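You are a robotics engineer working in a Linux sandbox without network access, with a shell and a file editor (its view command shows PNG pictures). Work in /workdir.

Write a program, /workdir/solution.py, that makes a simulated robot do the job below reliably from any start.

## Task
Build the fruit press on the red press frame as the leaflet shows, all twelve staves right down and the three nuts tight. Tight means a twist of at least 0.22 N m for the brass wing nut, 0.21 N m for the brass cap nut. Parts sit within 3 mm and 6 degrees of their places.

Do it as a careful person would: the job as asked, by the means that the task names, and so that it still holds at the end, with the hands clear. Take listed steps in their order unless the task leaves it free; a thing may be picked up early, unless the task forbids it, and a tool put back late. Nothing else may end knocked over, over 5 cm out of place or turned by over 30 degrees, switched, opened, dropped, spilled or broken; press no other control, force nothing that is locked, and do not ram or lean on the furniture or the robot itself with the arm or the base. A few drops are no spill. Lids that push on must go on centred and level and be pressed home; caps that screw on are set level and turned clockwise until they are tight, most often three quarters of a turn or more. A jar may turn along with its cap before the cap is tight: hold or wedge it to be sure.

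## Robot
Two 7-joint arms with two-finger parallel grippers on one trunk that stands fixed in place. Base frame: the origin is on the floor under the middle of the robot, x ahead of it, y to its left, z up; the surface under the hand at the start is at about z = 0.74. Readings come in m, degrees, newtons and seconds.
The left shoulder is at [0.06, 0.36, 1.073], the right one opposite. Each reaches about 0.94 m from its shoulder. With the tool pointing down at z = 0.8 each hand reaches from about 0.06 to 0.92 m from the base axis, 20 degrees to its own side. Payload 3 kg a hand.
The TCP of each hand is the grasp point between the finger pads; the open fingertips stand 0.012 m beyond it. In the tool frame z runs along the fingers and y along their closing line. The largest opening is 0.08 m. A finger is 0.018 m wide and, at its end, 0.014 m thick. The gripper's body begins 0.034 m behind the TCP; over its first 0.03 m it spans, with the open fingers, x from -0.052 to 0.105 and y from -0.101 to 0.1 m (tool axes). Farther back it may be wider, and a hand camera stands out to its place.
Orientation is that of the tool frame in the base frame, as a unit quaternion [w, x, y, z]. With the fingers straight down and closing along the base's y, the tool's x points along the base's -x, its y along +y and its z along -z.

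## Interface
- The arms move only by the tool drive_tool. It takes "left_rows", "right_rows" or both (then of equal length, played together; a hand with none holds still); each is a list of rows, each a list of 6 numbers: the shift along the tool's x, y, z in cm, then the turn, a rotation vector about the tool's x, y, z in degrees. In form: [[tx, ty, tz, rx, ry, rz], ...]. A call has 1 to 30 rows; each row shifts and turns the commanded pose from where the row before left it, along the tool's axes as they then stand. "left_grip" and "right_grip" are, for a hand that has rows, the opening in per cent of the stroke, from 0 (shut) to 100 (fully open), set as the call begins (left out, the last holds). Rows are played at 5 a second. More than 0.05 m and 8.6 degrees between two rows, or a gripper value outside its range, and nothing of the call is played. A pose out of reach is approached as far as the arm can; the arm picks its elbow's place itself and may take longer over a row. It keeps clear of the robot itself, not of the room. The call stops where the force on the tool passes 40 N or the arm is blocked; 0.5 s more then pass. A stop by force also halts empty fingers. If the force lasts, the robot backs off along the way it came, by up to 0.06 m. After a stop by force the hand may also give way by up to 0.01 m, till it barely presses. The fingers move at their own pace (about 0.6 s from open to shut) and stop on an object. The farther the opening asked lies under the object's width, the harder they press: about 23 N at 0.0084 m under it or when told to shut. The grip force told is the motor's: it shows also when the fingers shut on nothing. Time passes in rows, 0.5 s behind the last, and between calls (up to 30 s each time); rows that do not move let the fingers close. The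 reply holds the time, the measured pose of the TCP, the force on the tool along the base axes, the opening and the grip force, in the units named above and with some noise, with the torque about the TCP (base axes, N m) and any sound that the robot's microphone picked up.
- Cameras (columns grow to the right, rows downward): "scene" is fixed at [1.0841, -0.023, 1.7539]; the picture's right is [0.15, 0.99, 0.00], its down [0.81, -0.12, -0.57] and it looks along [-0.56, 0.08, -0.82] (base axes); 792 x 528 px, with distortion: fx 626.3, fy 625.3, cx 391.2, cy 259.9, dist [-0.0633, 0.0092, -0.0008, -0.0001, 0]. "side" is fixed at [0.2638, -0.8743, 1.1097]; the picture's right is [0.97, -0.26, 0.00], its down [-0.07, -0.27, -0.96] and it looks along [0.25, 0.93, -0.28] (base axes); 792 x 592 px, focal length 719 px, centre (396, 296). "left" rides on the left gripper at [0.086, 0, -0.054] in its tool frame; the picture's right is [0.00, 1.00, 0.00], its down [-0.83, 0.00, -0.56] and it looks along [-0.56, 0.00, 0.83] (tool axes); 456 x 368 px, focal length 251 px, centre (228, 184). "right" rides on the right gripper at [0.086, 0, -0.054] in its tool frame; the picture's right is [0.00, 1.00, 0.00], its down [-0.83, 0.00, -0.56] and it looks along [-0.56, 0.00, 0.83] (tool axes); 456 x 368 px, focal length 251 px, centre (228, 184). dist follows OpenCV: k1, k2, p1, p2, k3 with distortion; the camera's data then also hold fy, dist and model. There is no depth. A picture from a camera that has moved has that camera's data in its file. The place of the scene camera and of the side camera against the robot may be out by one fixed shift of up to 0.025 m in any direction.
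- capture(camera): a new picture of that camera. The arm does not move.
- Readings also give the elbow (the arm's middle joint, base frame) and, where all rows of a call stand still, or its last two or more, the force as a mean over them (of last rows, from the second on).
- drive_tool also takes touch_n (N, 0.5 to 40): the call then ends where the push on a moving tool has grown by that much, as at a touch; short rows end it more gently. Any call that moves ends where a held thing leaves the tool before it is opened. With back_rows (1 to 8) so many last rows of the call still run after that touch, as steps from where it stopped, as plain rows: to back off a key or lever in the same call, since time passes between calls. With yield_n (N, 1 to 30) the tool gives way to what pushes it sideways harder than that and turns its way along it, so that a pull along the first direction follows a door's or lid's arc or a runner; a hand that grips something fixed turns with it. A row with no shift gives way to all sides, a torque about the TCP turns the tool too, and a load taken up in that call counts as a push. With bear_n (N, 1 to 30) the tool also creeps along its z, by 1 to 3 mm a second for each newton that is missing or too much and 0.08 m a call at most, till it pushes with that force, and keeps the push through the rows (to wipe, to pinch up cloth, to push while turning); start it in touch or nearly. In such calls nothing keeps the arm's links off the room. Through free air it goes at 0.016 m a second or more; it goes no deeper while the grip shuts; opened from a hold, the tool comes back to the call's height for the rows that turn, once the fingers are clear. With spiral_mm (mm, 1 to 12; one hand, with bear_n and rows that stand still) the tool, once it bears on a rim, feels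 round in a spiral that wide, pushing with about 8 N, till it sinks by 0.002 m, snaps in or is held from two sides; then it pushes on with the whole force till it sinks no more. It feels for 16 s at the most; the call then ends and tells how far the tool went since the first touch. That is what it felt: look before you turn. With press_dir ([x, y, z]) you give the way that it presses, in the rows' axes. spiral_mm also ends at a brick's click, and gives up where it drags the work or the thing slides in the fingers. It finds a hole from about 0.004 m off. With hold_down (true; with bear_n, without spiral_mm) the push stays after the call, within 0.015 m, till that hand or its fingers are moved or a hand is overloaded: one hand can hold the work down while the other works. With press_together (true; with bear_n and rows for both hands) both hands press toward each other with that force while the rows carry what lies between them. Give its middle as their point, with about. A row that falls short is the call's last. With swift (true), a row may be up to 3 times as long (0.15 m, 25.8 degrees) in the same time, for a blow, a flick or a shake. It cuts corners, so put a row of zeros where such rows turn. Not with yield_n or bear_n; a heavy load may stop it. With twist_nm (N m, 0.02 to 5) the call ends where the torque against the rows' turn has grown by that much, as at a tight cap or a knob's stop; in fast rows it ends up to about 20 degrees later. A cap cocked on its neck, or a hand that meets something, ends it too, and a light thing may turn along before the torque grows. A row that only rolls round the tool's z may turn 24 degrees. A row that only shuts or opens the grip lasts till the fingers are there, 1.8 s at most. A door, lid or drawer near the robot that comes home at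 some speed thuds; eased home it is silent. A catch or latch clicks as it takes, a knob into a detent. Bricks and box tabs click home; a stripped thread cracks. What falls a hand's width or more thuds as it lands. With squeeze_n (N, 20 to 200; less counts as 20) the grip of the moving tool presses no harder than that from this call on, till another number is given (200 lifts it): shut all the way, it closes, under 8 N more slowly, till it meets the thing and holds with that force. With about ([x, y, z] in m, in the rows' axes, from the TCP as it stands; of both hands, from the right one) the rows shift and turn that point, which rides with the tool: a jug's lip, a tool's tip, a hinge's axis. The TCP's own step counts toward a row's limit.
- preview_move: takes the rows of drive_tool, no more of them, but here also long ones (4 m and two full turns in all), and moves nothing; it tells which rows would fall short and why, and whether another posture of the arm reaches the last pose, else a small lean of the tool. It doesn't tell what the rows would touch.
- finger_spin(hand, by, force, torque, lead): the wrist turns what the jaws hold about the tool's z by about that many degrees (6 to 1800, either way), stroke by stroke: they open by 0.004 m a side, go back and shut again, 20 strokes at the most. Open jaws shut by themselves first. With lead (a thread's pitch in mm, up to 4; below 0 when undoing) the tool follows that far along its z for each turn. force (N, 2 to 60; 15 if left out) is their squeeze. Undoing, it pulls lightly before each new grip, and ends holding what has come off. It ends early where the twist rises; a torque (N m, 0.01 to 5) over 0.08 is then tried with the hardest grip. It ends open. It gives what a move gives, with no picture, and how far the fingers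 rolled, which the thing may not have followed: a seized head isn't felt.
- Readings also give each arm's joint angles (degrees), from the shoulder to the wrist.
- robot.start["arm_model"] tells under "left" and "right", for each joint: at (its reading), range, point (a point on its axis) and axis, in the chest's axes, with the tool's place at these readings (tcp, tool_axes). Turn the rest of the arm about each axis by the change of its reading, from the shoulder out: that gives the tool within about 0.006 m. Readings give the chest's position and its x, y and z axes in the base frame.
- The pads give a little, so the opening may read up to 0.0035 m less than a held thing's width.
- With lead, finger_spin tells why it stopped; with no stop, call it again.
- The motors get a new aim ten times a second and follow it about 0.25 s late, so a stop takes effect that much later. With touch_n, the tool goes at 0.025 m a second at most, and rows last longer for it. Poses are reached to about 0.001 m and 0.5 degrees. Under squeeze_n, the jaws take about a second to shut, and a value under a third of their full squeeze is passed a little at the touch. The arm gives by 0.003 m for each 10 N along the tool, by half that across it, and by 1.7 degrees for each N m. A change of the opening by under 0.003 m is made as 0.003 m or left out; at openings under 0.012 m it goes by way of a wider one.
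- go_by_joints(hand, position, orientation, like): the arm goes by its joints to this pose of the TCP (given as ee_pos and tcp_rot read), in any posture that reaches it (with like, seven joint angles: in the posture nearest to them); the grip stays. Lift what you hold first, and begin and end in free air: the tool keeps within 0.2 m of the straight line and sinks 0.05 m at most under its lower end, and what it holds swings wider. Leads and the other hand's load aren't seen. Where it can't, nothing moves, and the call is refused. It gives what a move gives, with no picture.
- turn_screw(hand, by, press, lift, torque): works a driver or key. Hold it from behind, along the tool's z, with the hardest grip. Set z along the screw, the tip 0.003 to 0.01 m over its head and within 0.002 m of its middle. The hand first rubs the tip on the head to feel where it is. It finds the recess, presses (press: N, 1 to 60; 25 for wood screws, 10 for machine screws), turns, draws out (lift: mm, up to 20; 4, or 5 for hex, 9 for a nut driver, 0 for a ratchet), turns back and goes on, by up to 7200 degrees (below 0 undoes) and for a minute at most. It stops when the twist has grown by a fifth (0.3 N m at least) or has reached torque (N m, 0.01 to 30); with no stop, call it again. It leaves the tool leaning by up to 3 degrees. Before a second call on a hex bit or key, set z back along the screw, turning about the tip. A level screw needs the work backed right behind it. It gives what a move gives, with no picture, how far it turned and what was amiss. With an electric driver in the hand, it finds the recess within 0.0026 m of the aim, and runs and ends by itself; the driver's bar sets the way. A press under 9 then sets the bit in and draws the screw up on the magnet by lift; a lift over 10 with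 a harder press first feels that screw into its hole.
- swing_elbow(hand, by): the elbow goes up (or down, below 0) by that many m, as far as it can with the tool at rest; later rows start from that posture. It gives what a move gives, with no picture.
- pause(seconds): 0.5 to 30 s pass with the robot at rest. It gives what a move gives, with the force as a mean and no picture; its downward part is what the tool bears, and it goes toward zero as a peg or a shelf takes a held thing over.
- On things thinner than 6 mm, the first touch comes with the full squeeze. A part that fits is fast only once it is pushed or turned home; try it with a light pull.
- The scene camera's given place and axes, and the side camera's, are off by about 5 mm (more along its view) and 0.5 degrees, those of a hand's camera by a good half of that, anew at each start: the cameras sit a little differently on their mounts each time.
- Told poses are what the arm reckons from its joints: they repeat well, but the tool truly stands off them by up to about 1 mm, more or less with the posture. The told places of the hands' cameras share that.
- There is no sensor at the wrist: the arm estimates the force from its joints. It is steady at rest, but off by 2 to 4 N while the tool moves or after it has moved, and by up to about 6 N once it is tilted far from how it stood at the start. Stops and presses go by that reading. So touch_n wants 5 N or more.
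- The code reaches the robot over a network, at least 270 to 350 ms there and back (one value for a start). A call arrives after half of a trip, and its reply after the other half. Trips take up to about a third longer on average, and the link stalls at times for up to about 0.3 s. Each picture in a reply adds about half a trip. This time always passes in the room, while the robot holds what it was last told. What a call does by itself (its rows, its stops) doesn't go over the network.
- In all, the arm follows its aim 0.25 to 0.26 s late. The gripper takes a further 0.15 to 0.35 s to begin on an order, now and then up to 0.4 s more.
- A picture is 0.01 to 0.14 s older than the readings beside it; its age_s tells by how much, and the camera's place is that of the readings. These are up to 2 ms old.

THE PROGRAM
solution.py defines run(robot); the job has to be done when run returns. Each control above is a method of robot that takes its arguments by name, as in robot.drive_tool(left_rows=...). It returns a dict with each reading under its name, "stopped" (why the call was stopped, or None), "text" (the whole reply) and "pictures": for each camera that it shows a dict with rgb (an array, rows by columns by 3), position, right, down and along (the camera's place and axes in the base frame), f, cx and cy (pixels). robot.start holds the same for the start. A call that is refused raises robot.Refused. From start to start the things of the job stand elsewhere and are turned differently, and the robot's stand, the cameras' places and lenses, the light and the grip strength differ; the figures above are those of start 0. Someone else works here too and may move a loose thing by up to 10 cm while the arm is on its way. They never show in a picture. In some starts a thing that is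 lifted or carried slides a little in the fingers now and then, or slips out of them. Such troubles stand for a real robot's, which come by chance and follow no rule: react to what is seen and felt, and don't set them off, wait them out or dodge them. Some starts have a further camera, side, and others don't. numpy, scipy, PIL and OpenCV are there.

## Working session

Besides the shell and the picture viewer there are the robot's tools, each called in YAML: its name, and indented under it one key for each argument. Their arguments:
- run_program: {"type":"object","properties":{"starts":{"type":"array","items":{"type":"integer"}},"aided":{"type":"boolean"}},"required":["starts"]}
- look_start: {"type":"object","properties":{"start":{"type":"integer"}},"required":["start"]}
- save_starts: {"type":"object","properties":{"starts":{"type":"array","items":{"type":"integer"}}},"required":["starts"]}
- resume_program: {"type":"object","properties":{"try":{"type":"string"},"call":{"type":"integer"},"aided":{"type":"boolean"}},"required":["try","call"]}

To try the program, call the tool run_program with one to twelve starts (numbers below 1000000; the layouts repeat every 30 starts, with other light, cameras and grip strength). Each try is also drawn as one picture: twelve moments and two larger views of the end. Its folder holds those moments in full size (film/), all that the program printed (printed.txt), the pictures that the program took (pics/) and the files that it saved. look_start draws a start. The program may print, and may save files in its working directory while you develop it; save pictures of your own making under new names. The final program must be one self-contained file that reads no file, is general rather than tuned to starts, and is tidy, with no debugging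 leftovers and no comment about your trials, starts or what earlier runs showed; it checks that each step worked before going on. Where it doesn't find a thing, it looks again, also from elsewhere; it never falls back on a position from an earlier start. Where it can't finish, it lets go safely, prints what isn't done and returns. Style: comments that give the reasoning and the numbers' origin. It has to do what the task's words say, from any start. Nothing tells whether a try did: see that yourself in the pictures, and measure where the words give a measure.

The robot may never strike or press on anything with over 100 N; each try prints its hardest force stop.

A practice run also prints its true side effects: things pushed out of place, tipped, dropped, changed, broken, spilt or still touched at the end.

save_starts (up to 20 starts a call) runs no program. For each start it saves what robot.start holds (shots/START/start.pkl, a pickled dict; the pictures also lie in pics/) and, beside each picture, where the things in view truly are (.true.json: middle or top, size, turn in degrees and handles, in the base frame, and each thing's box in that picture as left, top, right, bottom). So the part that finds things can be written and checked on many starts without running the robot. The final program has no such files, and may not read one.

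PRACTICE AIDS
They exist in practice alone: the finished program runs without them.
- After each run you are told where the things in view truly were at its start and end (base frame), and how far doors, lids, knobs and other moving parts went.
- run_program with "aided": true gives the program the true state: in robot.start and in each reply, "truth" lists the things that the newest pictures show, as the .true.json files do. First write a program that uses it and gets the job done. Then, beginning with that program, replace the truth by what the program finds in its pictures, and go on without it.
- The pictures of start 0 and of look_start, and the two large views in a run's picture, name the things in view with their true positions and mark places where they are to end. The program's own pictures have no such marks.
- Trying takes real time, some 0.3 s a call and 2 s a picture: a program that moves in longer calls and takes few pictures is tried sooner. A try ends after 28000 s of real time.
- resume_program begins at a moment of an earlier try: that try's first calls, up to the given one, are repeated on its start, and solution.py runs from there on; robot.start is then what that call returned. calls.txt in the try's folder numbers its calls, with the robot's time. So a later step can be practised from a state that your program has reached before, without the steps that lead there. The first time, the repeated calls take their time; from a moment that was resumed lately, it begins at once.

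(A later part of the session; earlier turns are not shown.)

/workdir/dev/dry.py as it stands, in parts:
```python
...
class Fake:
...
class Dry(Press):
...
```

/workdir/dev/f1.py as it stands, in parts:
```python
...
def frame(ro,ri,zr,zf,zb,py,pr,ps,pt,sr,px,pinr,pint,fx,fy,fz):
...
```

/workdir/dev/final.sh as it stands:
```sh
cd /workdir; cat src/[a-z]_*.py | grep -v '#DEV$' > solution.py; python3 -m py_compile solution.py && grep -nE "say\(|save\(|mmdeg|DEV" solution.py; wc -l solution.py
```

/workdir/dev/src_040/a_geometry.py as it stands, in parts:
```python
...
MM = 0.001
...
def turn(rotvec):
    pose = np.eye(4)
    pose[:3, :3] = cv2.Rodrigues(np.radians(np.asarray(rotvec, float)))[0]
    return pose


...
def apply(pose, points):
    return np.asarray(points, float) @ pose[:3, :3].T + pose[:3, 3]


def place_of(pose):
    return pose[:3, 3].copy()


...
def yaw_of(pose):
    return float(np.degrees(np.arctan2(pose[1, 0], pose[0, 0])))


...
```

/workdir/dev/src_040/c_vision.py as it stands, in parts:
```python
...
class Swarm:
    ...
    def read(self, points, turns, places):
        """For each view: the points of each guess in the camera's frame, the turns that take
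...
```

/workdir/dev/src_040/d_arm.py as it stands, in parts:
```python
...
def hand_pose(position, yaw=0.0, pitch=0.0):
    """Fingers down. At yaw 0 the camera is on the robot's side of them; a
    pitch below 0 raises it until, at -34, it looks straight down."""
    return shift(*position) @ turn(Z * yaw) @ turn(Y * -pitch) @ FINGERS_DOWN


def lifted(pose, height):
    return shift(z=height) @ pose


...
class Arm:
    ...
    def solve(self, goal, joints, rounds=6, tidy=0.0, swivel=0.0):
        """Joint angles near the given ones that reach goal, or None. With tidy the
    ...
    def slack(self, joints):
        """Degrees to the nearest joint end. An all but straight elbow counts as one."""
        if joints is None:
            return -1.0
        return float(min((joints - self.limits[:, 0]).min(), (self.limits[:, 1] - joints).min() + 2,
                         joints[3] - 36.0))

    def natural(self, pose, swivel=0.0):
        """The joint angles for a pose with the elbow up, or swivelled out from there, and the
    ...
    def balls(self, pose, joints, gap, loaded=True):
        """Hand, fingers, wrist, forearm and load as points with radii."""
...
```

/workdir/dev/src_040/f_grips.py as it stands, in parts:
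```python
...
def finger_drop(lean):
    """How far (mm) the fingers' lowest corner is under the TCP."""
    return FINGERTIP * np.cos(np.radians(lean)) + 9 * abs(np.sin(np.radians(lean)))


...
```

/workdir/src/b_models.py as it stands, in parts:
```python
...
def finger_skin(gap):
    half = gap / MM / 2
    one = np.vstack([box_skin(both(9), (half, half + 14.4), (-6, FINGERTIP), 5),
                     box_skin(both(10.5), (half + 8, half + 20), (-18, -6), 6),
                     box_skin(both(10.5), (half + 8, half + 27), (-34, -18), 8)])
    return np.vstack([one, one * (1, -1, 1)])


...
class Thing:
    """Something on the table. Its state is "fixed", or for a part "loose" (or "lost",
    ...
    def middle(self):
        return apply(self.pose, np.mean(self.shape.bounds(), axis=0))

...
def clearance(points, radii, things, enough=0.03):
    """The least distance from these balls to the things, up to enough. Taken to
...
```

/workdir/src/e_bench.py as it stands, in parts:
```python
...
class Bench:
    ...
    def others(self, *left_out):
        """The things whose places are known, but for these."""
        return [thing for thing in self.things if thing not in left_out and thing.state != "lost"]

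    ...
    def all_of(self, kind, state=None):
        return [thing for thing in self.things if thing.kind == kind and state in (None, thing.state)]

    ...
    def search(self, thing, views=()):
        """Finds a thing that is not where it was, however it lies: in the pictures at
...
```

```bash
cd /workdir && cat > dev/mcb.py <<'EOF'
src=open('/workdir/dev/dry.py').read().split("if __name__")[0]; exec(src)
def load(f):
    n,T,k,_=pickle.load(open(f,'rb')); r=Fake(n); s=r.shop=Dry(r); s.things=[]
    for kind,p,st,seat in T:
        t=Thing(kind,p,st); t.seat=seat; s.things.append(t)
    s.frame=s.things[2]; return s,s.things[k]
def why(s,arm,tool,gap,things,swivel=0):
    skin=apply(tool,np.vstack([arm.skin,finger_skin(round(gap,3))]))
    if skin[:,2].min()<s.table-MM: return None
    h=min((clearance(skin,0.,[t],.01),t.kind) for t in things)
    if h[0]<.5*MM: return None
    q=arm.natural(tool,swivel)
    if q is None: return None
    P,r=arm.balls(tool,q,gap,False); worst=(1,);sl=99;top=0
    for z in (0,.015,.03,.05,.09,.13,.17,.21,.25,.29,.33):
        q=arm.solve(lifted(tool,z),q,10)
        if arm.slack(q)<2: break
        P,r=arm.balls(lifted(tool,z),q,gap,False); top=z
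        worst=min(worst,min((round(clearance(P,r,[t],.01)*1000,1),t.kind,z) for t in things)) if worst!=(1,) else min((round(clearance(P,r,[t],.01)*1000,1),t.kind,z) for t in things)
    return worst,top,round(h[0]*1000,1)
if __name__=='__main__':
  for f in sys.argv[1:]:
    s,t=load(f); things=s.others(t); mid=place_of(s.frame.pose); L=s.all_of('leaflet')[0]
    print(f,np.round(mid,2),'leaflet',np.round((place_of(L.pose)-mid)/MM),round(yaw_of(L.pose)),'gap to it',round(clearance(t.skin,0.,[L],.3)*1000))
    top=t.skin[:,2].max(); res=[]
    for arm in s.arms:
      for yaw,lean,side in itertools.product(range(0,360,15),(0,20,-20,34,48),(0,15,-15,25,-25)):
        tool=hand_pose((*t.middle[:2],top+(finger_drop(lean)+2+abs(side)*.2)*MM),yaw,-lean)@turn(X*side)
        w=why(s,arm,tool,0.,things)
        if w and w[0]!=(1,): res.append((w,arm.side,yaw,lean,side))
    for flag in (0,1):
        print('  side' if flag else '  plain',*sorted([r for r in res if bool(r[4])==flag],reverse=True)[:3],sep='\n     ')
EOF
(OMP_NUM_THREADS=1 python3 dev/mcb.py /tmp/mc_24_154_-59.pkl /tmp/mc_7_-9_-176.pkl > /tmp/a.txt 2>&1 &  OMP_NUM_THREADS=1 python3 dev/mcb.py /tmp/mc_24_138_42.pkl /tmp/mc_28_82_-68.pkl > /tmp/b.txt 2>&1; wait); cat /tmp/a.txt /tmp/b.txt | sed 's/np.float[0-9]*//g' | cut -c1-150
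```

```text
/tmp/mc_24_154_-59.pkl [0.5  0.   0.74] leaflet [178.  39.  -1.] 0 gap to it 11
  plain
     (((-24.1, 'head', 0), 0.33, 1.5), 'right', 15, 0, 0)
     (((-24.1, 'head', 0), 0.33, 1.5), 'left', 15, 0, 0)
  side
     (((-68.1, 'head', 0.015), 0.33, 1.5), 'right', 120, 0, 25)
/tmp/mc_7_-9_-176.pkl [ 0.55 -0.05  0.74] leaflet [247. -34.  -0.] -6 gap to it 197
  plain
     (((-10.8, 'frame', 0), 0.33, 0.7), 'right', 75, -20, 0)
     (((-12.4, 'head', 0), 0.33, 3.0), 'right', 90, -20, 0)
     (((-13.0, 'frame', 0), 0.33, 0.7), 'right', 105, -20, 0)
  side
     (((1.5, 'rack', 0), 0.33, 1.5), 'right', 75, -20, 15)
     (((0.7, 'rack', 0), 0.33, 0.7), 'left', 105, 0, 15)
     (((0.2, 'head', 0.03), 0.33, 2.5), 'right', 90, -20, 15)
/tmp/mc_24_138_42.pkl [0.5  0.   0.74] leaflet [178.  39.  -1.] 0 gap to it 24
  plain
  side
     (((-13.4, 'head', 0), 0.33, 0.5), 'left', 345, 0, 15)
     (((-19.2, 'head', 0), 0.33, 0.5), 'right', 345, 0, 15)
     (((-61.3, 'head', 0), 0.33, 0.5), 'left', 225, 0, -25)
/tmp/mc_28_82_-68.pkl [0.6  0.05 0.74] leaflet [ 262. -115.   -1.] 12 gap to it 132
  plain
  side
```

```bash
cd /workdir && grep -n "def cap_shape\|def cap_nut_shape" -A14 src/b_models.py; cat dev/tw.py; for r in runs/03[2347]_start*; do python3 - "$r" <<'EOF'
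import sys,re,numpy as np
r=sys.argv[1]; L=open(r+'/say.txt').read().split('\n')
k=[j for j,l in enumerate(L) if '] started cap nut' in l]
if k:
    g=[l for l in L[:k[-1]] if '] grasp' in l][-1].split()[-1]
    T=np.array([[float(x) for x in re.search(r'turn (\d+) T (\S+)',l).groups()] for l in L[k[-1]:] if '] turn ' in l])
    if len(T)>8:
        free=T[T[:,0]<2130,1].mean(); late=T[T[:,0]>2230,1]
        print(g,round(T[-1,0]),round((late.mean() if len(late)>3 else T[-2:,1].mean())-free,2),end=' | ')
EOF
done | tr '|' '\n' | sort -n | tr '\n' '|'
```

```text
151:def cap_nut_shape():
152-    """A ten-sided knob, with corners on x, over a round foot."""
153-    shape = Shape(1.5, "brass")
154-    shape.prism(polygon(13.9, 10), 15.5, CAP_TOP - 0.3, edges="top")
155-    shape.rod(11.0, 0.0, 11.0, edges="side foot")
156-    shape.circle(4.1, 0.0)
157-    shape.rod(12.0, 11.0, 15.5, edges="")
158-    return shape
159-
160-
161-def stud_shape():
162-    """The end of any of the three threaded studs, from its tip."""
163-    shape = Shape(1.0, "white")
164-    shape.circle(3.0, 0.0)
165-    shape.rod(3.6, -16.0, -1.5, edges="side")
import sys,glob,re,numpy as np
for d in sorted(glob.glob(f'/workdir/runs/{sys.argv[1]}*')):
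    out=[];T=[];g=0
    def flush():
        if T:
            a=np.array(T);free=a[a[:,0]<2137,1];b=free.mean() if len(free) else 0
            hot=a[:,1]-b;k=np.argmax((np.convolve(hot,[1,1,1],'same')>.45)&(a[:,0]>1990))
            out.append(f'{kind[:3]} n{len(a)} b{b:+.2f} rise@{a[k,0]:.0f} end{a[-1,0]:.0f} last3 {hot[-3:].mean():.2f} all {hot[k:].mean():.2f}')
            T.clear()
    for l in open(d+'/say.txt'):
        if '] started' in l: flush();kind=l.split()[3]
        if '] grasp' in l: g=l.split()[-1]
        m=re.search(r'\] turn (-?\d+) T (\S+)',l)
        if m: T.append((float(m[1]),float(m[2])))
    flush();print(d[-8:],'grip',g,' | '.join(out))
 | 20.2 2501 0.25 | 20.8 2608 0.22 | 21.6 2525 0.24 | 22.1 2782 0.19 | 22.1 3885 0.13 | 22.8 2866 0.19 | 23.4 2602 0.23 | 23.5 2632 0.21 | 25.4 2674 0.21 | 25.5 2675 0.22 | 25.9 2794 0.19 | 26.0 2902 0.18 | 26.2 2506 0.25 | 27.3 2602 0.22 | 31.7 2183 0.53 | 32.1 2200 0.36 | 33.5 2261 0.38 |33.5 2362 0.3 | 33.8 2446 0.28 | 34.0 2362 0.28 | 34.1 2201 0.51 | 35.7 2195 0.39 | 35.9 2261 0.34 | 36.2 2218 0.4 | 37.0 2171 0.51 | 37.7 2182 0.46 | 38.1 2231 0.36 | 38.7 2255 0.37 | 38.8 2201 0.39 | 39.0 2183 0.49 | 39.0 2255 0.34 | 39.0 2291 0.31 | 39.2 2351 0.3 | 40.3 2219 0.43 | 41.0 2189 0.49 | 42.2 2177 0.34 | 42.9 2201 0.4 | 44.0 2225 0.48 | 44.1 2296 0.31 | 44.3 2237 0.44 | 45.2 2188 0.54 |
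```

```bash
cd /workdir && sh dev/final.sh && diff dev/solution_040.py solution.py; (OMP_NUM_THREADS=1 timeout 300 python3 dev/dry.py 5 | tail -3) & (OMP_NUM_THREADS=1 python3 dev/t116.py | tail -2); wait; cp solution.py dev/solution_041.py; rm -rf dev/src_041; cp -r src dev/src_041
```

```text
2562 solution.py
517a518
>         self.searches = 0               # how often it has been looked for in vain since it was last seen
1609c1610,1611
<         hand, round its last place, all over the table, then low in under the tray."""
---
>         hand, round its last place, all over the table, then low in under the tray.
>         What two such searches don't find has left the table, and the floor is out of reach."""
1610a1613,1614
>         if thing.searches >= 2:
>             raise Stuck(f"the {thing.kind} is nowhere on the table")
1620a1625
>         thing.searches += 1
1644a1650
>                 thing.searches = 0
2365,2375c2371,2390
<         for later, kinds in ((("cage", "stave"), ("cage", "stave")),
<                              (("head",), ("head", "collar", "wing nut", "handle", "cap nut"))):
<             self.attempt(self.clear_away, later)
<             for kind in kinds:
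<                 # A part that can't be got at now may be once its like are out of the way.
<                 waiting, step = self.all_of(kind), self.screw_on if kind in TIGHT else self.put_in
<                 while waiting:
<                     left = [thing for thing in waiting if not self.attempt(step, thing)]
<                     if left == waiting:
<                         return
<                     waiting = left
---
>         self.attempt(self.clear_away, ("cage", "stave"))
>         if not self.fit_all("cage", "stave"):
>             return
>         self.attempt(self.clear_away, ("head",))
>         self.fit_all("head", "collar", "wing nut", "handle", "cap nut")
> 
>     def fit_all(self, *kinds):
>         """Builds in all parts of these kinds, in this order; tells whether it did.
>         A part that can't be got at now may be once its like are out of the way."""
>         for kind in kinds:
>             waiting, failures = self.all_of(kind), 0
>             while waiting:
>                 thing = waiting.pop(0)
>                 if self.attempt(self.screw_on if kind in TIGHT else self.put_in, thing):
>                     failures = 0
>                     continue
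>                 waiting, failures = [*waiting, thing], failures + 1
>                 if failures == len(waiting):
>                     return False
>         return True
close 4 [ -0.637  -1.056 270.03 ] tilt 0 0.77/0.67
True loose True built in 26
5 cpu 75 sim 724 picks 24 wing|1.46/1.72|10|R wing|1.29/1.58|0|R cap|0.85/0.85|0
```

```bash
cd /workdir; cmp solution.py dev/solution_041.py && echo same; wc -l solution.py; ls
```

```text
same
2562 solution.py
__pycache__
dev
pics
runs
shots
solution.py
src
start0
v
```

run_program:
  starts: [125,126,127,128,129,130,131,132,133,134]

```text
start 125: the program ran to its end; ended at 2112 s after 980 calls; force stops 0; side effects: none; picture: runs/041_start125/film.png
truly, at the start (base frame, m): black hoop cage middle [0.725, 0.327, 0.784], turned 40.0 degrees; beech stave middle [0.41, 0.165, 0.804], turned -90.0 degrees; beech stave middle [0.456, 0.165, 0.804], turned -90.0 degrees; beech stave middle [0.502, 0.165, 0.804], turned -90.0 degrees; beech stave middle [0.548, 0.165, 0.804], turned -90.0 degrees; beech stave middle [0.594, 0.165, 0.804], turned -90.0 degrees; beech stave middle [0.64, 0.165, 0.804], turned -90.0 degrees; beech stave middle [0.41, -0.265, 0.804], turned -90.0 degrees; beech stave middle [0.456, -0.265, 0.804], turned -90.0 degrees; beech stave middle [0.502, -0.265, 0.804], turned -90.0 degrees; beech stave middle [0.548, -0.265, 0.804], turned -90.0 degrees; beech stave middle [0.594, -0.265, 0.804], turned -90.0 degrees; beech stave middle [0.64, -0.265, 0.804], turned -90.0 degrees; press head middle [0.665, -0.459, 0.812], turned 82.0 degrees; steel collar middle [0.434, 0.099, 0.744], turned -22.0 degrees; steel collar middle [0.394, -0.193, 0.744], turned -78.0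 degrees
truly, at the end (base frame, m): black hoop cage middle [0.55, -0.05, 0.829], turned -90.0 degrees; beech stave middle [0.486, -0.033, 0.845], turned -105.0 degrees; beech stave middle [0.504, -0.004, 0.845], turned 45.0 degrees; beech stave middle [0.533, 0.013, 0.845], turned -165.0 degrees; beech stave middle [0.568, 0.014, 0.845], turned -15.0 degrees; beech stave middle [0.597, -0.004, 0.845], turned 135.0 degrees; beech stave middle [0.614, -0.033, 0.845], turned -75.0 degrees; beech stave middle [0.486, -0.068, 0.845], turned -75.0 degrees; beech stave middle [0.503, -0.097, 0.845], turned -45.0 degrees; beech stave middle [0.532, -0.115, 0.845], turned 165.0 degrees; beech stave middle [0.566, -0.115, 0.845], turned -165.0 degrees; beech stave middle [0.596, -0.097, 0.845], turned 45.0 degrees; beech stave middle [0.613, -0.068, 0.845], turned -105.0 degrees; press head middle [0.549, -0.049, 0.954], turned 90.0 degrees; steel collar middle [0.55, 0.075, 0.944], turned -53.0 degrees; steel collar middle [0.55, -0.175, 0.944], turned -67.0 degrees
Trouble: the stave slipped out of the left hand.
The wing nut took 0.64 N m and turned 2218 degrees.
The wing nut took 0.55 N m and turned 2218 degrees.
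Trouble: the cap nut slipped out of the right hand.
The cap nut took 0.21 N m and turned 2698 degrees.
The press is built.

start 126: the program ran to its end; ended at 1608 s after 756 calls; force stops 0; side effects: none; picture: runs/041_start126/film.png
truly, at the start (base frame, m): black hoop cage middle [0.722, 0.28, 0.784], turned -49.0 degrees; beech stave middle [0.41, 0.115, 0.804], turned -90.0 degrees; beech stave middle [0.456, 0.115, 0.804], turned -90.0 degrees; beech stave middle [0.502, 0.115, 0.804], turned -90.0 degrees; beech stave middle [0.548, 0.115, 0.804], turned -90.0 degrees; beech stave middle [0.594, 0.115, 0.804], turned -90.0 degrees; beech stave middle [0.64, 0.115, 0.804], turned -90.0 degrees; beech stave middle [0.41, -0.315, 0.804], turned -90.0 degrees; beech stave middle [0.456, -0.315, 0.804], turned -90.0 degrees; beech stave middle [0.502, -0.315, 0.804], turned -90.0 degrees; beech stave middle [0.548, -0.315, 0.804], turned -90.0 degrees; beech stave middle [0.594, -0.315, 0.804], turned -90.0 degrees; beech stave middle [0.64, -0.315, 0.804], turned -90.0 degrees; press head middle [0.493, -0.416, 0.812], turned 2.0 degrees; steel collar middle [0.521, 0.159, 0.744], turned 91.0 degrees; steel collar middle [0.657, -0.225, 0.744], turned 36.0 degrees
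truly, at the end (base frame, m): black hoop cage middle [0.551, -0.1, 0.829], turned -90.0 degrees; beech stave middle [0.486, -0.083, 0.845], turned -105.0 degrees; beech stave middle [0.503, -0.053, 0.845], turned 45.0 degrees; beech stave middle [0.533, -0.036, 0.845], turned -165.0 degrees; beech stave middle [0.567, -0.036, 0.845], turned -15.0 degrees; beech stave middle [0.597, -0.053, 0.845], turned 135.0 degrees; beech stave middle [0.614, -0.083, 0.845], turned -75.0 degrees; beech stave middle [0.487, -0.117, 0.845], turned -75.0 degrees; beech stave middle [0.504, -0.147, 0.845], turned 135.0 degrees; beech stave middle [0.533, -0.164, 0.845], turned -15.0 degrees; beech stave middle [0.568, -0.164, 0.845], turned -165.0 degrees; beech stave middle [0.598, -0.147, 0.845], turned -135.0 degrees; beech stave middle [0.615, -0.116, 0.845], turned -105.0 degrees; press head middle [0.55, -0.1, 0.954], turned -90.0 degrees; steel collar middle [0.551, 0.025, 0.944], turned 91.0 degrees; steel collar middle [0.55, -0.225, 0.944], turned 158.0 degrees
The wing nut took 0.84 N m and turned 2224 degrees.
The wing nut took 0.67 N m and turned 2224 degrees.
The cap nut took 0.24 N m and turned 2512 degrees.
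The press is built.

start 127: the program ran to its end; ended at 1656 s after 755 calls; force stops 0; side effects: none; picture: runs/041_start127/film.png
truly, at the start (base frame, m): black hoop cage middle [0.631, 0.408, 0.784], turned -2.0 degrees; beech stave middle [0.41, 0.165, 0.804], turned -90.0 degrees; beech stave middle [0.456, 0.165, 0.804], turned -90.0 degrees; beech stave middle [0.502, 0.165, 0.804], turned -90.0 degrees; beech stave middle [0.548, 0.165, 0.804], turned -90.0 degrees; beech stave middle [0.594, 0.165, 0.804], turned -90.0 degrees; beech stave middle [0.64, 0.165, 0.804], turned -90.0 degrees; beech stave middle [0.41, -0.265, 0.804], turned -90.0 degrees; beech stave middle [0.456, -0.265, 0.804], turned -90.0 degrees; beech stave middle [0.502, -0.265, 0.804], turned -90.0 degrees; beech stave middle [0.548, -0.265, 0.804], turned -90.0 degrees; beech stave middle [0.594, -0.265, 0.804], turned -90.0 degrees; beech stave middle [0.64, -0.265, 0.804], turned -90.0 degrees; press head middle [0.507, -0.377, 0.812], turned -3.0 degrees; steel collar middle [0.659, 0.074, 0.744], turned 24.0 degrees; steel collar middle [0.42, 0.101, 0.744], turned -13.0 degrees
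truly, at the end (base frame, m): black hoop cage middle [0.55, -0.05, 0.829], turned -90.0 degrees; beech stave middle [0.486, -0.033, 0.845], turned -105.0 degrees; beech stave middle [0.503, -0.003, 0.845], turned 45.0 degrees; beech stave middle [0.533, 0.014, 0.845], turned -165.0 degrees; beech stave middle [0.567, 0.015, 0.845], turned -15.0 degrees; beech stave middle [0.597, -0.003, 0.845], turned 135.0 degrees; beech stave middle [0.614, -0.033, 0.845], turned -75.0 degrees; beech stave middle [0.487, -0.067, 0.845], turned -75.0 degrees; beech stave middle [0.503, -0.097, 0.845], turned -45.0 degrees; beech stave middle [0.533, -0.113, 0.845], turned 165.0 degrees; beech stave middle [0.568, -0.113, 0.845], turned -165.0 degrees; beech stave middle [0.597, -0.096, 0.845], turned 45.0 degrees; beech stave middle [0.614, -0.067, 0.845], turned -105.0 degrees; press head middle [0.551, -0.05, 0.954], turned -90.0 degrees; steel collar middle [0.55, -0.176, 0.944], turned -77.0 degrees; steel collar middle [0.55, 0.074, 0.944], turned -78.0 degrees
The wing nut took 0.87 N m and turned 2224 degrees.
The wing nut took 0.43 N m and turned 2219 degrees.
The cap nut took 0.37 N m and turned 2207 degrees.
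The press is built.

start 128: the program ran to its end; ended at 1598 s after 718 calls; force stops 0; side effects: none; picture: runs/041_start128/film.png
truly, at the start (base frame, m): black hoop cage middle [0.652, 0.409, 0.784], turned -135.0 degrees; beech stave middle [0.46, 0.215, 0.804], turned -90.0 degrees; beech stave middle [0.506, 0.215, 0.804], turned -90.0 degrees; beech stave middle [0.552, 0.215, 0.804], turned -90.0 degrees; beech stave middle [0.598, 0.215, 0.804], turned -90.0 degrees; beech stave middle [0.644, 0.215, 0.804], turned -90.0 degrees; beech stave middle [0.69, 0.215, 0.804], turned -90.0 degrees; beech stave middle [0.46, -0.215, 0.804], turned -90.0 degrees; beech stave middle [0.506, -0.215, 0.804], turned -90.0 degrees; beech stave middle [0.552, -0.215, 0.804], turned -90.0 degrees; beech stave middle [0.598, -0.215, 0.804], turned -90.0 degrees; beech stave middle [0.644, -0.215, 0.804], turned -90.0 degrees; beech stave middle [0.69, -0.215, 0.804], turned -90.0 degrees; press head middle [0.57, -0.324, 0.812], turned 0.0 degrees; steel collar middle [0.47, 0.12, 0.744], turned -25.0 degrees; steel collar middle [0.528, -0.116, 0.744], turned -5.0 degrees
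truly, at the end (base frame, m): black hoop cage middle [0.6, 0.0, 0.829], turned 90.0 degrees; beech stave middle [0.537, 0.017, 0.845], turned -105.0 degrees; beech stave middle [0.553, 0.046, 0.845], turned 45.0 degrees; beech stave middle [0.584, 0.063, 0.845], turned 15.0 degrees; beech stave middle [0.617, 0.064, 0.845], turned -15.0 degrees; beech stave middle [0.647, 0.046, 0.845], turned 135.0 degrees; beech stave middle [0.665, 0.017, 0.845], turned -75.0 degrees; beech stave middle [0.537, -0.017, 0.845], turned -75.0 degrees; beech stave middle [0.554, -0.048, 0.845], turned 135.0 degrees; beech stave middle [0.584, -0.064, 0.845], turned 165.0 degrees; beech stave middle [0.618, -0.064, 0.845], turned -165.0 degrees; beech stave middle [0.647, -0.048, 0.845], turned 45.0 degrees; beech stave middle [0.664, -0.017, 0.845], turned -105.0 degrees; press head middle [0.599, 0.0, 0.954], turned -90.0 degrees; steel collar middle [0.6, 0.124, 0.944], turned -40.0 degrees; steel collar middle [0.6, -0.125, 0.944], turned 102.0 degrees
The wing nut took 0.57 N m and turned 2224 degrees.
The wing nut took 0.52 N m and turned 2224 degrees.
The cap nut took 0.53 N m and turned 2183 degrees.
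The press is built.

start 129: the program ran to its end; ended at 1971 s after 915 calls; force stops 0; side effects: none; picture: runs/041_start129/film.png
truly, at the start (base frame, m): black hoop cage middle [0.652, 0.323, 0.784], turned -96.0 degrees; beech stave middle [0.41, 0.065, 0.804], turned -90.0 degrees; beech stave middle [0.456, 0.065, 0.804], turned -90.0 degrees; beech stave middle [0.502, 0.065, 0.804], turned -90.0 degrees; beech stave middle [0.548, 0.065, 0.804], turned -90.0 degrees; beech stave middle [0.594, 0.065, 0.804], turned -90.0 degrees; beech stave middle [0.64, 0.065, 0.804], turned -90.0 degrees; beech stave middle [0.41, -0.365, 0.804], turned -90.0 degrees; beech stave middle [0.456, -0.365, 0.804], turned -90.0 degrees; beech stave middle [0.502, -0.365, 0.804], turned -90.0 degrees; beech stave middle [0.548, -0.365, 0.804], turned -90.0 degrees; beech stave middle [0.594, -0.365, 0.804], turned -90.0 degrees; beech stave middle [0.64, -0.365, 0.804], turned -90.0 degrees; press head middle [0.515, -0.477, 0.812], turned 3.0 degrees; steel collar middle [0.718, -0.019, 0.744], turned -124.0 degrees; steel collar middle [0.363, -0.107, 0.744], turned -180.0 degrees
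truly, at the end (base frame, m): black hoop cage middle [0.55, -0.15, 0.829], turned -90.0 degrees; beech stave middle [0.486, -0.133, 0.845], turned -105.0 degrees; beech stave middle [0.503, -0.104, 0.845], turned 45.0 degrees; beech stave middle [0.533, -0.087, 0.845], turned -165.0 degrees; beech stave middle [0.567, -0.087, 0.845], turned -15.0 degrees; beech stave middle [0.597, -0.103, 0.845], turned 135.0 degrees; beech stave middle [0.614, -0.133, 0.845], turned -75.0 degrees; beech stave middle [0.486, -0.167, 0.845], turned -75.0 degrees; beech stave middle [0.504, -0.197, 0.845], turned 135.0 degrees; beech stave middle [0.533, -0.214, 0.845], turned 165.0 degrees; beech stave middle [0.566, -0.214, 0.845], turned -165.0 degrees; beech stave middle [0.596, -0.197, 0.845], turned -135.0 degrees; beech stave middle [0.613, -0.168, 0.845], turned -105.0 degrees; press head middle [0.55, -0.15, 0.954], turned -90.0 degrees; steel collar middle [0.55, -0.026, 0.944], turned -168.0 degrees; steel collar middle [0.55, -0.276, 0.944], turned -114.0 degrees
Trouble: the stave slipped out of the left hand.
Trouble: the stave slipped out of the right hand.
Trouble: the stave slipped out of the right hand.
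The wing nut took 0.67 N m and turned 2224 degrees.
The wing nut took 0.50 N m and turned 2230 degrees.
The cap nut took 0.23 N m and turned 2590 degrees.
The press is built.

start 130: the program ran to its end; ended at 1603 s after 769 calls; force stops 0; side effects: none; picture: runs/041_start130/film.png
truly, at the start (base frame, m): black hoop cage middle [0.544, 0.38, 0.784], turned 71.0 degrees; beech stave middle [0.36, 0.215, 0.804], turned -90.0 degrees; beech stave middle [0.406, 0.215, 0.804], turned -90.0 degrees; beech stave middle [0.452, 0.215, 0.804], turned -90.0 degrees; beech stave middle [0.498, 0.215, 0.804], turned -90.0 degrees; beech stave middle [0.544, 0.215, 0.804], turned -90.0 degrees; beech stave middle [0.59, 0.215, 0.804], turned -90.0 degrees; beech stave middle [0.36, -0.215, 0.804], turned -90.0 degrees; beech stave middle [0.406, -0.215, 0.804], turned -90.0 degrees; beech stave middle [0.452, -0.215, 0.804], turned -90.0 degrees; beech stave middle [0.498, -0.215, 0.804], turned -90.0 degrees; beech stave middle [0.544, -0.215, 0.804], turned -90.0 degrees; beech stave middle [0.59, -0.215, 0.804], turned -90.0 degrees; press head middle [0.409, -0.314, 0.812], turned -3.0 degrees; steel collar middle [0.352, 0.077, 0.744], turned 64.0 degrees; steel collar middle [0.29, 0.236, 0.744], turned -179.0 degrees
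truly, at the end (base frame, m): black hoop cage middle [0.5, -0.001, 0.829], turned 90.0 degrees; beech stave middle [0.436, 0.017, 0.845], turned -105.0 degrees; beech stave middle [0.454, 0.046, 0.845], turned -135.0 degrees; beech stave middle [0.483, 0.063, 0.845], turned -165.0 degrees; beech stave middle [0.517, 0.063, 0.845], turned -15.0 degrees; beech stave middle [0.547, 0.046, 0.845], turned 135.0 degrees; beech stave middle [0.564, 0.017, 0.845], turned -75.0 degrees; beech stave middle [0.436, -0.017, 0.845], turned -75.0 degrees; beech stave middle [0.453, -0.047, 0.845], turned -45.0 degrees; beech stave middle [0.483, -0.064, 0.845], turned -15.0 degrees; beech stave middle [0.517, -0.065, 0.845], turned -165.0 degrees; beech stave middle [0.546, -0.047, 0.845], turned 45.0 degrees; beech stave middle [0.564, -0.017, 0.845], turned -105.0 degrees; press head middle [0.5, 0.0, 0.954], turned -90.0 degrees; steel collar middle [0.5, -0.125, 0.944], turned -176.0 degrees; steel collar middle [0.501, 0.125, 0.944], turned 158.0 degrees
The wing nut took 0.59 N m and turned 2224 degrees.
The wing nut took 0.64 N m and turned 2218 degrees.
The cap nut took 0.21 N m and turned 2740 degrees.
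The press is built.

start 131: the program ran to its end; ended at 2174 s after 952 calls; force stops 0; side effects: none; picture: runs/041_start131/film.png
truly, at the start (base frame, m): black hoop cage middle [0.674, 0.397, 0.784], turned 11.0 degrees; beech stave middle [0.41, 0.215, 0.804], turned -90.0 degrees; beech stave middle [0.456, 0.215, 0.804], turned -90.0 degrees; beech stave middle [0.502, 0.215, 0.804], turned -90.0 degrees; beech stave middle [0.548, 0.215, 0.804], turned -90.0 degrees; beech stave middle [0.594, 0.215, 0.804], turned -90.0 degrees; beech stave middle [0.64, 0.215, 0.804], turned -90.0 degrees; beech stave middle [0.41, -0.215, 0.804], turned -90.0 degrees; beech stave middle [0.456, -0.215, 0.804], turned -90.0 degrees; beech stave middle [0.502, -0.215, 0.804], turned -90.0 degrees; beech stave middle [0.548, -0.215, 0.804], turned -90.0 degrees; beech stave middle [0.594, -0.215, 0.804], turned -90.0 degrees; beech stave middle [0.64, -0.215, 0.804], turned -90.0 degrees; press head middle [0.473, -0.318, 0.812], turned -3.0 degrees; steel collar middle [0.365, -0.058, 0.744], turned 51.0 degrees; steel collar middle [0.428, -0.117, 0.744], turned -39.0 degrees
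truly, at the end (base frame, m): black hoop cage middle [0.55, -0.001, 0.829], turned -90.0 degrees; beech stave middle [0.486, 0.017, 0.845], turned -105.0 degrees; beech stave middle [0.504, 0.046, 0.845], turned 45.0 degrees; beech stave middle [0.533, 0.063, 0.845], turned -165.0 degrees; beech stave middle [0.567, 0.063, 0.845], turned -15.0 degrees; beech stave middle [0.597, 0.046, 0.845], turned 135.0 degrees; beech stave middle [0.614, 0.017, 0.845], turned -75.0 degrees; beech stave middle [0.486, -0.017, 0.845], turned -75.0 degrees; beech stave middle [0.503, -0.047, 0.845], turned -45.0 degrees; beech stave middle [0.533, -0.064, 0.845], turned -15.0 degrees; beech stave middle [0.567, -0.064, 0.845], turned -165.0 degrees; beech stave middle [0.597, -0.047, 0.845], turned 45.0 degrees; beech stave middle [0.614, -0.018, 0.845], turned -105.0 degrees; press head middle [0.55, 0.0, 0.954], turned -90.0 degrees; steel collar middle [0.551, 0.125, 0.944], turned 96.0 degrees; steel collar middle [0.551, -0.125, 0.944], turned 7.0 degrees
The wing nut took 0.50 N m and turned 2224 degrees.
Trouble: the wing nut could not be gripped.
Trouble: the wing nut could not be gripped.
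Trouble: the wing nut could not be gripped.
The wing nut took 0.51 N m and turned 2218 degrees.
The cap nut took 0.25 N m and turned 2489 degrees.
The press is built.

start 132: the program ran to its end; ended at 1743 s after 769 calls; force stops 0; side effects: none; picture: runs/041_start132/film.png
truly, at the start (base frame, m): black hoop cage middle [0.554, 0.409, 0.784], turned 42.0 degrees; beech stave middle [0.31, 0.215, 0.804], turned -90.0 degrees; beech stave middle [0.356, 0.215, 0.804], turned -90.0 degrees; beech stave middle [0.402, 0.215, 0.804], turned -90.0 degrees; beech stave middle [0.448, 0.215, 0.804], turned -90.0 degrees; beech stave middle [0.494, 0.215, 0.804], turned -90.0 degrees; beech stave middle [0.54, 0.215, 0.804], turned -90.0 degrees; beech stave middle [0.31, -0.215, 0.804], turned -90.0 degrees; beech stave middle [0.356, -0.215, 0.804], turned -90.0 degrees; beech stave middle [0.402, -0.215, 0.804], turned -90.0 degrees; beech stave middle [0.448, -0.215, 0.804], turned -90.0 degrees; beech stave middle [0.494, -0.215, 0.804], turned -90.0 degrees; beech stave middle [0.54, -0.215, 0.804], turned -90.0 degrees; press head middle [0.383, -0.315, 0.812], turned -2.0 degrees; steel collar middle [0.302, 0.15, 0.744], turned -145.0 degrees; steel collar middle [0.581, -0.062, 0.744], turned -178.0 degrees
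truly, at the end (base frame, m): black hoop cage middle [0.451, 0.0, 0.829], turned -90.0 degrees; beech stave middle [0.387, 0.017, 0.845], turned -105.0 degrees; beech stave middle [0.404, 0.047, 0.845], turned -135.0 degrees; beech stave middle [0.434, 0.064, 0.845], turned -165.0 degrees; beech stave middle [0.467, 0.063, 0.845], turned -15.0 degrees; beech stave middle [0.497, 0.046, 0.845], turned 135.0 degrees; beech stave middle [0.514, 0.016, 0.845], turned -75.0 degrees; beech stave middle [0.387, -0.017, 0.845], turned -75.0 degrees; beech stave middle [0.404, -0.047, 0.845], turned -45.0 degrees; beech stave middle [0.433, -0.064, 0.845], turned -15.0 degrees; beech stave middle [0.467, -0.064, 0.845], turned -165.0 degrees; beech stave middle [0.497, -0.047, 0.845], turned 45.0 degrees; beech stave middle [0.514, -0.017, 0.845], turned -105.0 degrees; press head middle [0.449, 0.0, 0.954], turned 90.0 degrees; steel collar middle [0.45, 0.124, 0.944], turned -159.0 degrees; steel collar middle [0.45, -0.124, 0.944], turned 111.0 degrees
The wing nut took 0.61 N m and turned 2219 degrees.
The wing nut took 0.65 N m and turned 2224 degrees.
The cap nut took 0.31 N m and turned 2302 degrees.
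The press is built.

start 133: the program ran to its end; ended at 1599 s after 711 calls; force stops 0; side effects: none; picture: runs/041_start133/film.png
truly, at the start (base frame, m): black hoop cage middle [0.598, 0.433, 0.784], turned -171.0 degrees; beech stave middle [0.31, 0.265, 0.804], turned -90.0 degrees; beech stave middle [0.356, 0.265, 0.804], turned -90.0 degrees; beech stave middle [0.402, 0.265, 0.804], turned -90.0 degrees; beech stave middle [0.448, 0.265, 0.804], turned -90.0 degrees; beech stave middle [0.494, 0.265, 0.804], turned -90.0 degrees; beech stave middle [0.54, 0.265, 0.804], turned -90.0 degrees; beech stave middle [0.31, -0.165, 0.804], turned -90.0 degrees; beech stave middle [0.356, -0.165, 0.804], turned -90.0 degrees; beech stave middle [0.402, -0.165, 0.804], turned -90.0 degrees; beech stave middle [0.448, -0.165, 0.804], turned -90.0 degrees; beech stave middle [0.494, -0.165, 0.804], turned -90.0 degrees; beech stave middle [0.54, -0.165, 0.804], turned -90.0 degrees; press head middle [0.411, -0.269, 0.812], turned 0.0 degrees; steel collar middle [0.637, 0.112, 0.744], turned 171.0 degrees; steel collar middle [0.283, 0.068, 0.744], turned -141.0 degrees
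truly, at the end (base frame, m): black hoop cage middle [0.449, 0.05, 0.829], turned 90.0 degrees; beech stave middle [0.386, 0.067, 0.845], turned -105.0 degrees; beech stave middle [0.403, 0.097, 0.845], turned -135.0 degrees; beech stave middle [0.433, 0.114, 0.845], turned -165.0 degrees; beech stave middle [0.467, 0.114, 0.845], turned -15.0 degrees; beech stave middle [0.497, 0.096, 0.845], turned 135.0 degrees; beech stave middle [0.514, 0.067, 0.845], turned -75.0 degrees; beech stave middle [0.386, 0.033, 0.845], turned -75.0 degrees; beech stave middle [0.403, 0.004, 0.845], turned -45.0 degrees; beech stave middle [0.432, -0.013, 0.845], turned -15.0 degrees; beech stave middle [0.466, -0.014, 0.845], turned -165.0 degrees; beech stave middle [0.495, 0.003, 0.845], turned 45.0 degrees; beech stave middle [0.513, 0.032, 0.845], turned -105.0 degrees; press head middle [0.449, 0.049, 0.954], turned 90.0 degrees; steel collar middle [0.45, 0.175, 0.944], turned 52.0 degrees; steel collar middle [0.451, -0.075, 0.944], turned -52.0 degrees
The wing nut took 0.55 N m and turned 2224 degrees.
The wing nut took 0.56 N m and turned 2218 degrees.
The cap nut took 0.43 N m and turned 2189 degrees.
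The press is built.

start 134: the program ran to its end; ended at 1644 s after 742 calls; force stops 0; side effects: none; picture: runs/041_start134/film.png
truly, at the start (base frame, m): black hoop cage middle [0.698, 0.338, 0.784], turned 164.0 degrees; beech stave middle [0.46, 0.115, 0.804], turned -90.0 degrees; beech stave middle [0.506, 0.115, 0.804], turned -90.0 degrees; beech stave middle [0.552, 0.115, 0.804], turned -90.0 degrees; beech stave middle [0.598, 0.115, 0.804], turned -90.0 degrees; beech stave middle [0.644, 0.115, 0.804], turned -90.0 degrees; beech stave middle [0.69, 0.115, 0.804], turned -90.0 degrees; beech stave middle [0.46, -0.315, 0.804], turned -90.0 degrees; beech stave middle [0.506, -0.315, 0.804], turned -90.0 degrees; beech stave middle [0.552, -0.315, 0.804], turned -90.0 degrees; beech stave middle [0.598, -0.315, 0.804], turned -90.0 degrees; beech stave middle [0.644, -0.315, 0.804], turned -90.0 degrees; beech stave middle [0.69, -0.315, 0.804], turned -90.0 degrees; press head middle [0.519, -0.431, 0.812], turned 3.0 degrees; steel collar middle [0.712, -0.035, 0.744], turned -38.0 degrees; steel collar middle [0.481, -0.046, 0.744], turned -129.0 degrees
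truly, at the end (base frame, m): black hoop cage middle [0.601, -0.101, 0.829], turned 90.0 degrees; beech stave middle [0.537, -0.084, 0.845], turned -105.0 degrees; beech stave middle [0.554, -0.054, 0.845], turned 45.0 degrees; beech stave middle [0.583, -0.037, 0.845], turned -165.0 degrees; beech stave middle [0.664, -0.084, 0.845], turned -75.0 degrees; beech stave middle [0.617, -0.037, 0.845], turned -15.0 degrees; beech stave middle [0.647, -0.054, 0.845], turned 135.0 degrees; beech stave middle [0.537, -0.117, 0.845], turned -75.0 degrees; beech stave middle [0.554, -0.147, 0.845], turned 135.0 degrees; beech stave middle [0.583, -0.164, 0.845], turned 165.0 degrees; beech stave middle [0.617, -0.165, 0.845], turned -165.0 degrees; beech stave middle [0.647, -0.147, 0.845], turned -135.0 degrees; beech stave middle [0.664, -0.117, 0.845], turned -105.0 degrees; press head middle [0.599, -0.1, 0.954], turned -90.0 degrees; steel collar middle [0.6, 0.024, 0.944], turned 3.0 degrees; steel collar middle [0.6, -0.225, 0.944], turned -130.0 degrees
The wing nut took 0.52 N m and turned 2219 degrees.
The wing nut took 0.64 N m and turned 2219 degrees.
The cap nut took 0.28 N m and turned 2393 degrees.
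The press is built.
```

```bash
cd /workdir; for s in 125 129 130 131; do echo "== $s"; cat runs/041_start$s/printed.txt; done; ls runs/041_start125 runs/041_start125/film
```

```text
== 125
Trouble: the stave slipped out of the left hand.
The wing nut took 0.64 N m and turned 2218 degrees.
The wing nut took 0.55 N m and turned 2218 degrees.
Trouble: the cap nut slipped out of the right hand.
The cap nut took 0.21 N m and turned 2698 degrees.
The press is built.
== 129
Trouble: the stave slipped out of the left hand.
Trouble: the stave slipped out of the right hand.
Trouble: the stave slipped out of the right hand.
The wing nut took 0.67 N m and turned 2224 degrees.
The wing nut took 0.50 N m and turned 2230 degrees.
The cap nut took 0.23 N m and turned 2590 degrees.
The press is built.
== 130
The wing nut took 0.59 N m and turned 2224 degrees.
The wing nut took 0.64 N m and turned 2218 degrees.
The cap nut took 0.21 N m and turned 2740 degrees.
The press is built.
== 131
The wing nut took 0.50 N m and turned 2224 degrees.
Trouble: the wing nut could not be gripped.
Trouble: the wing nut could not be gripped.
Trouble: the wing nut could not be gripped.
The wing nut took 0.51 N m and turned 2218 degrees.
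The cap nut took 0.25 N m and turned 2489 degrees.
The press is built.
runs/041_start125:
calls.txt
film
film.png
pics
printed.txt
solution.py

runs/041_start125/film:
00_0s.png
01_85s.png
02_132s.png
03_229s.png
04_328s.png
05_511s.png
06_712s.png
07_1030s.png
08_1204s.png
09_1488s.png
10_1744s.png
11_2112s.png
```

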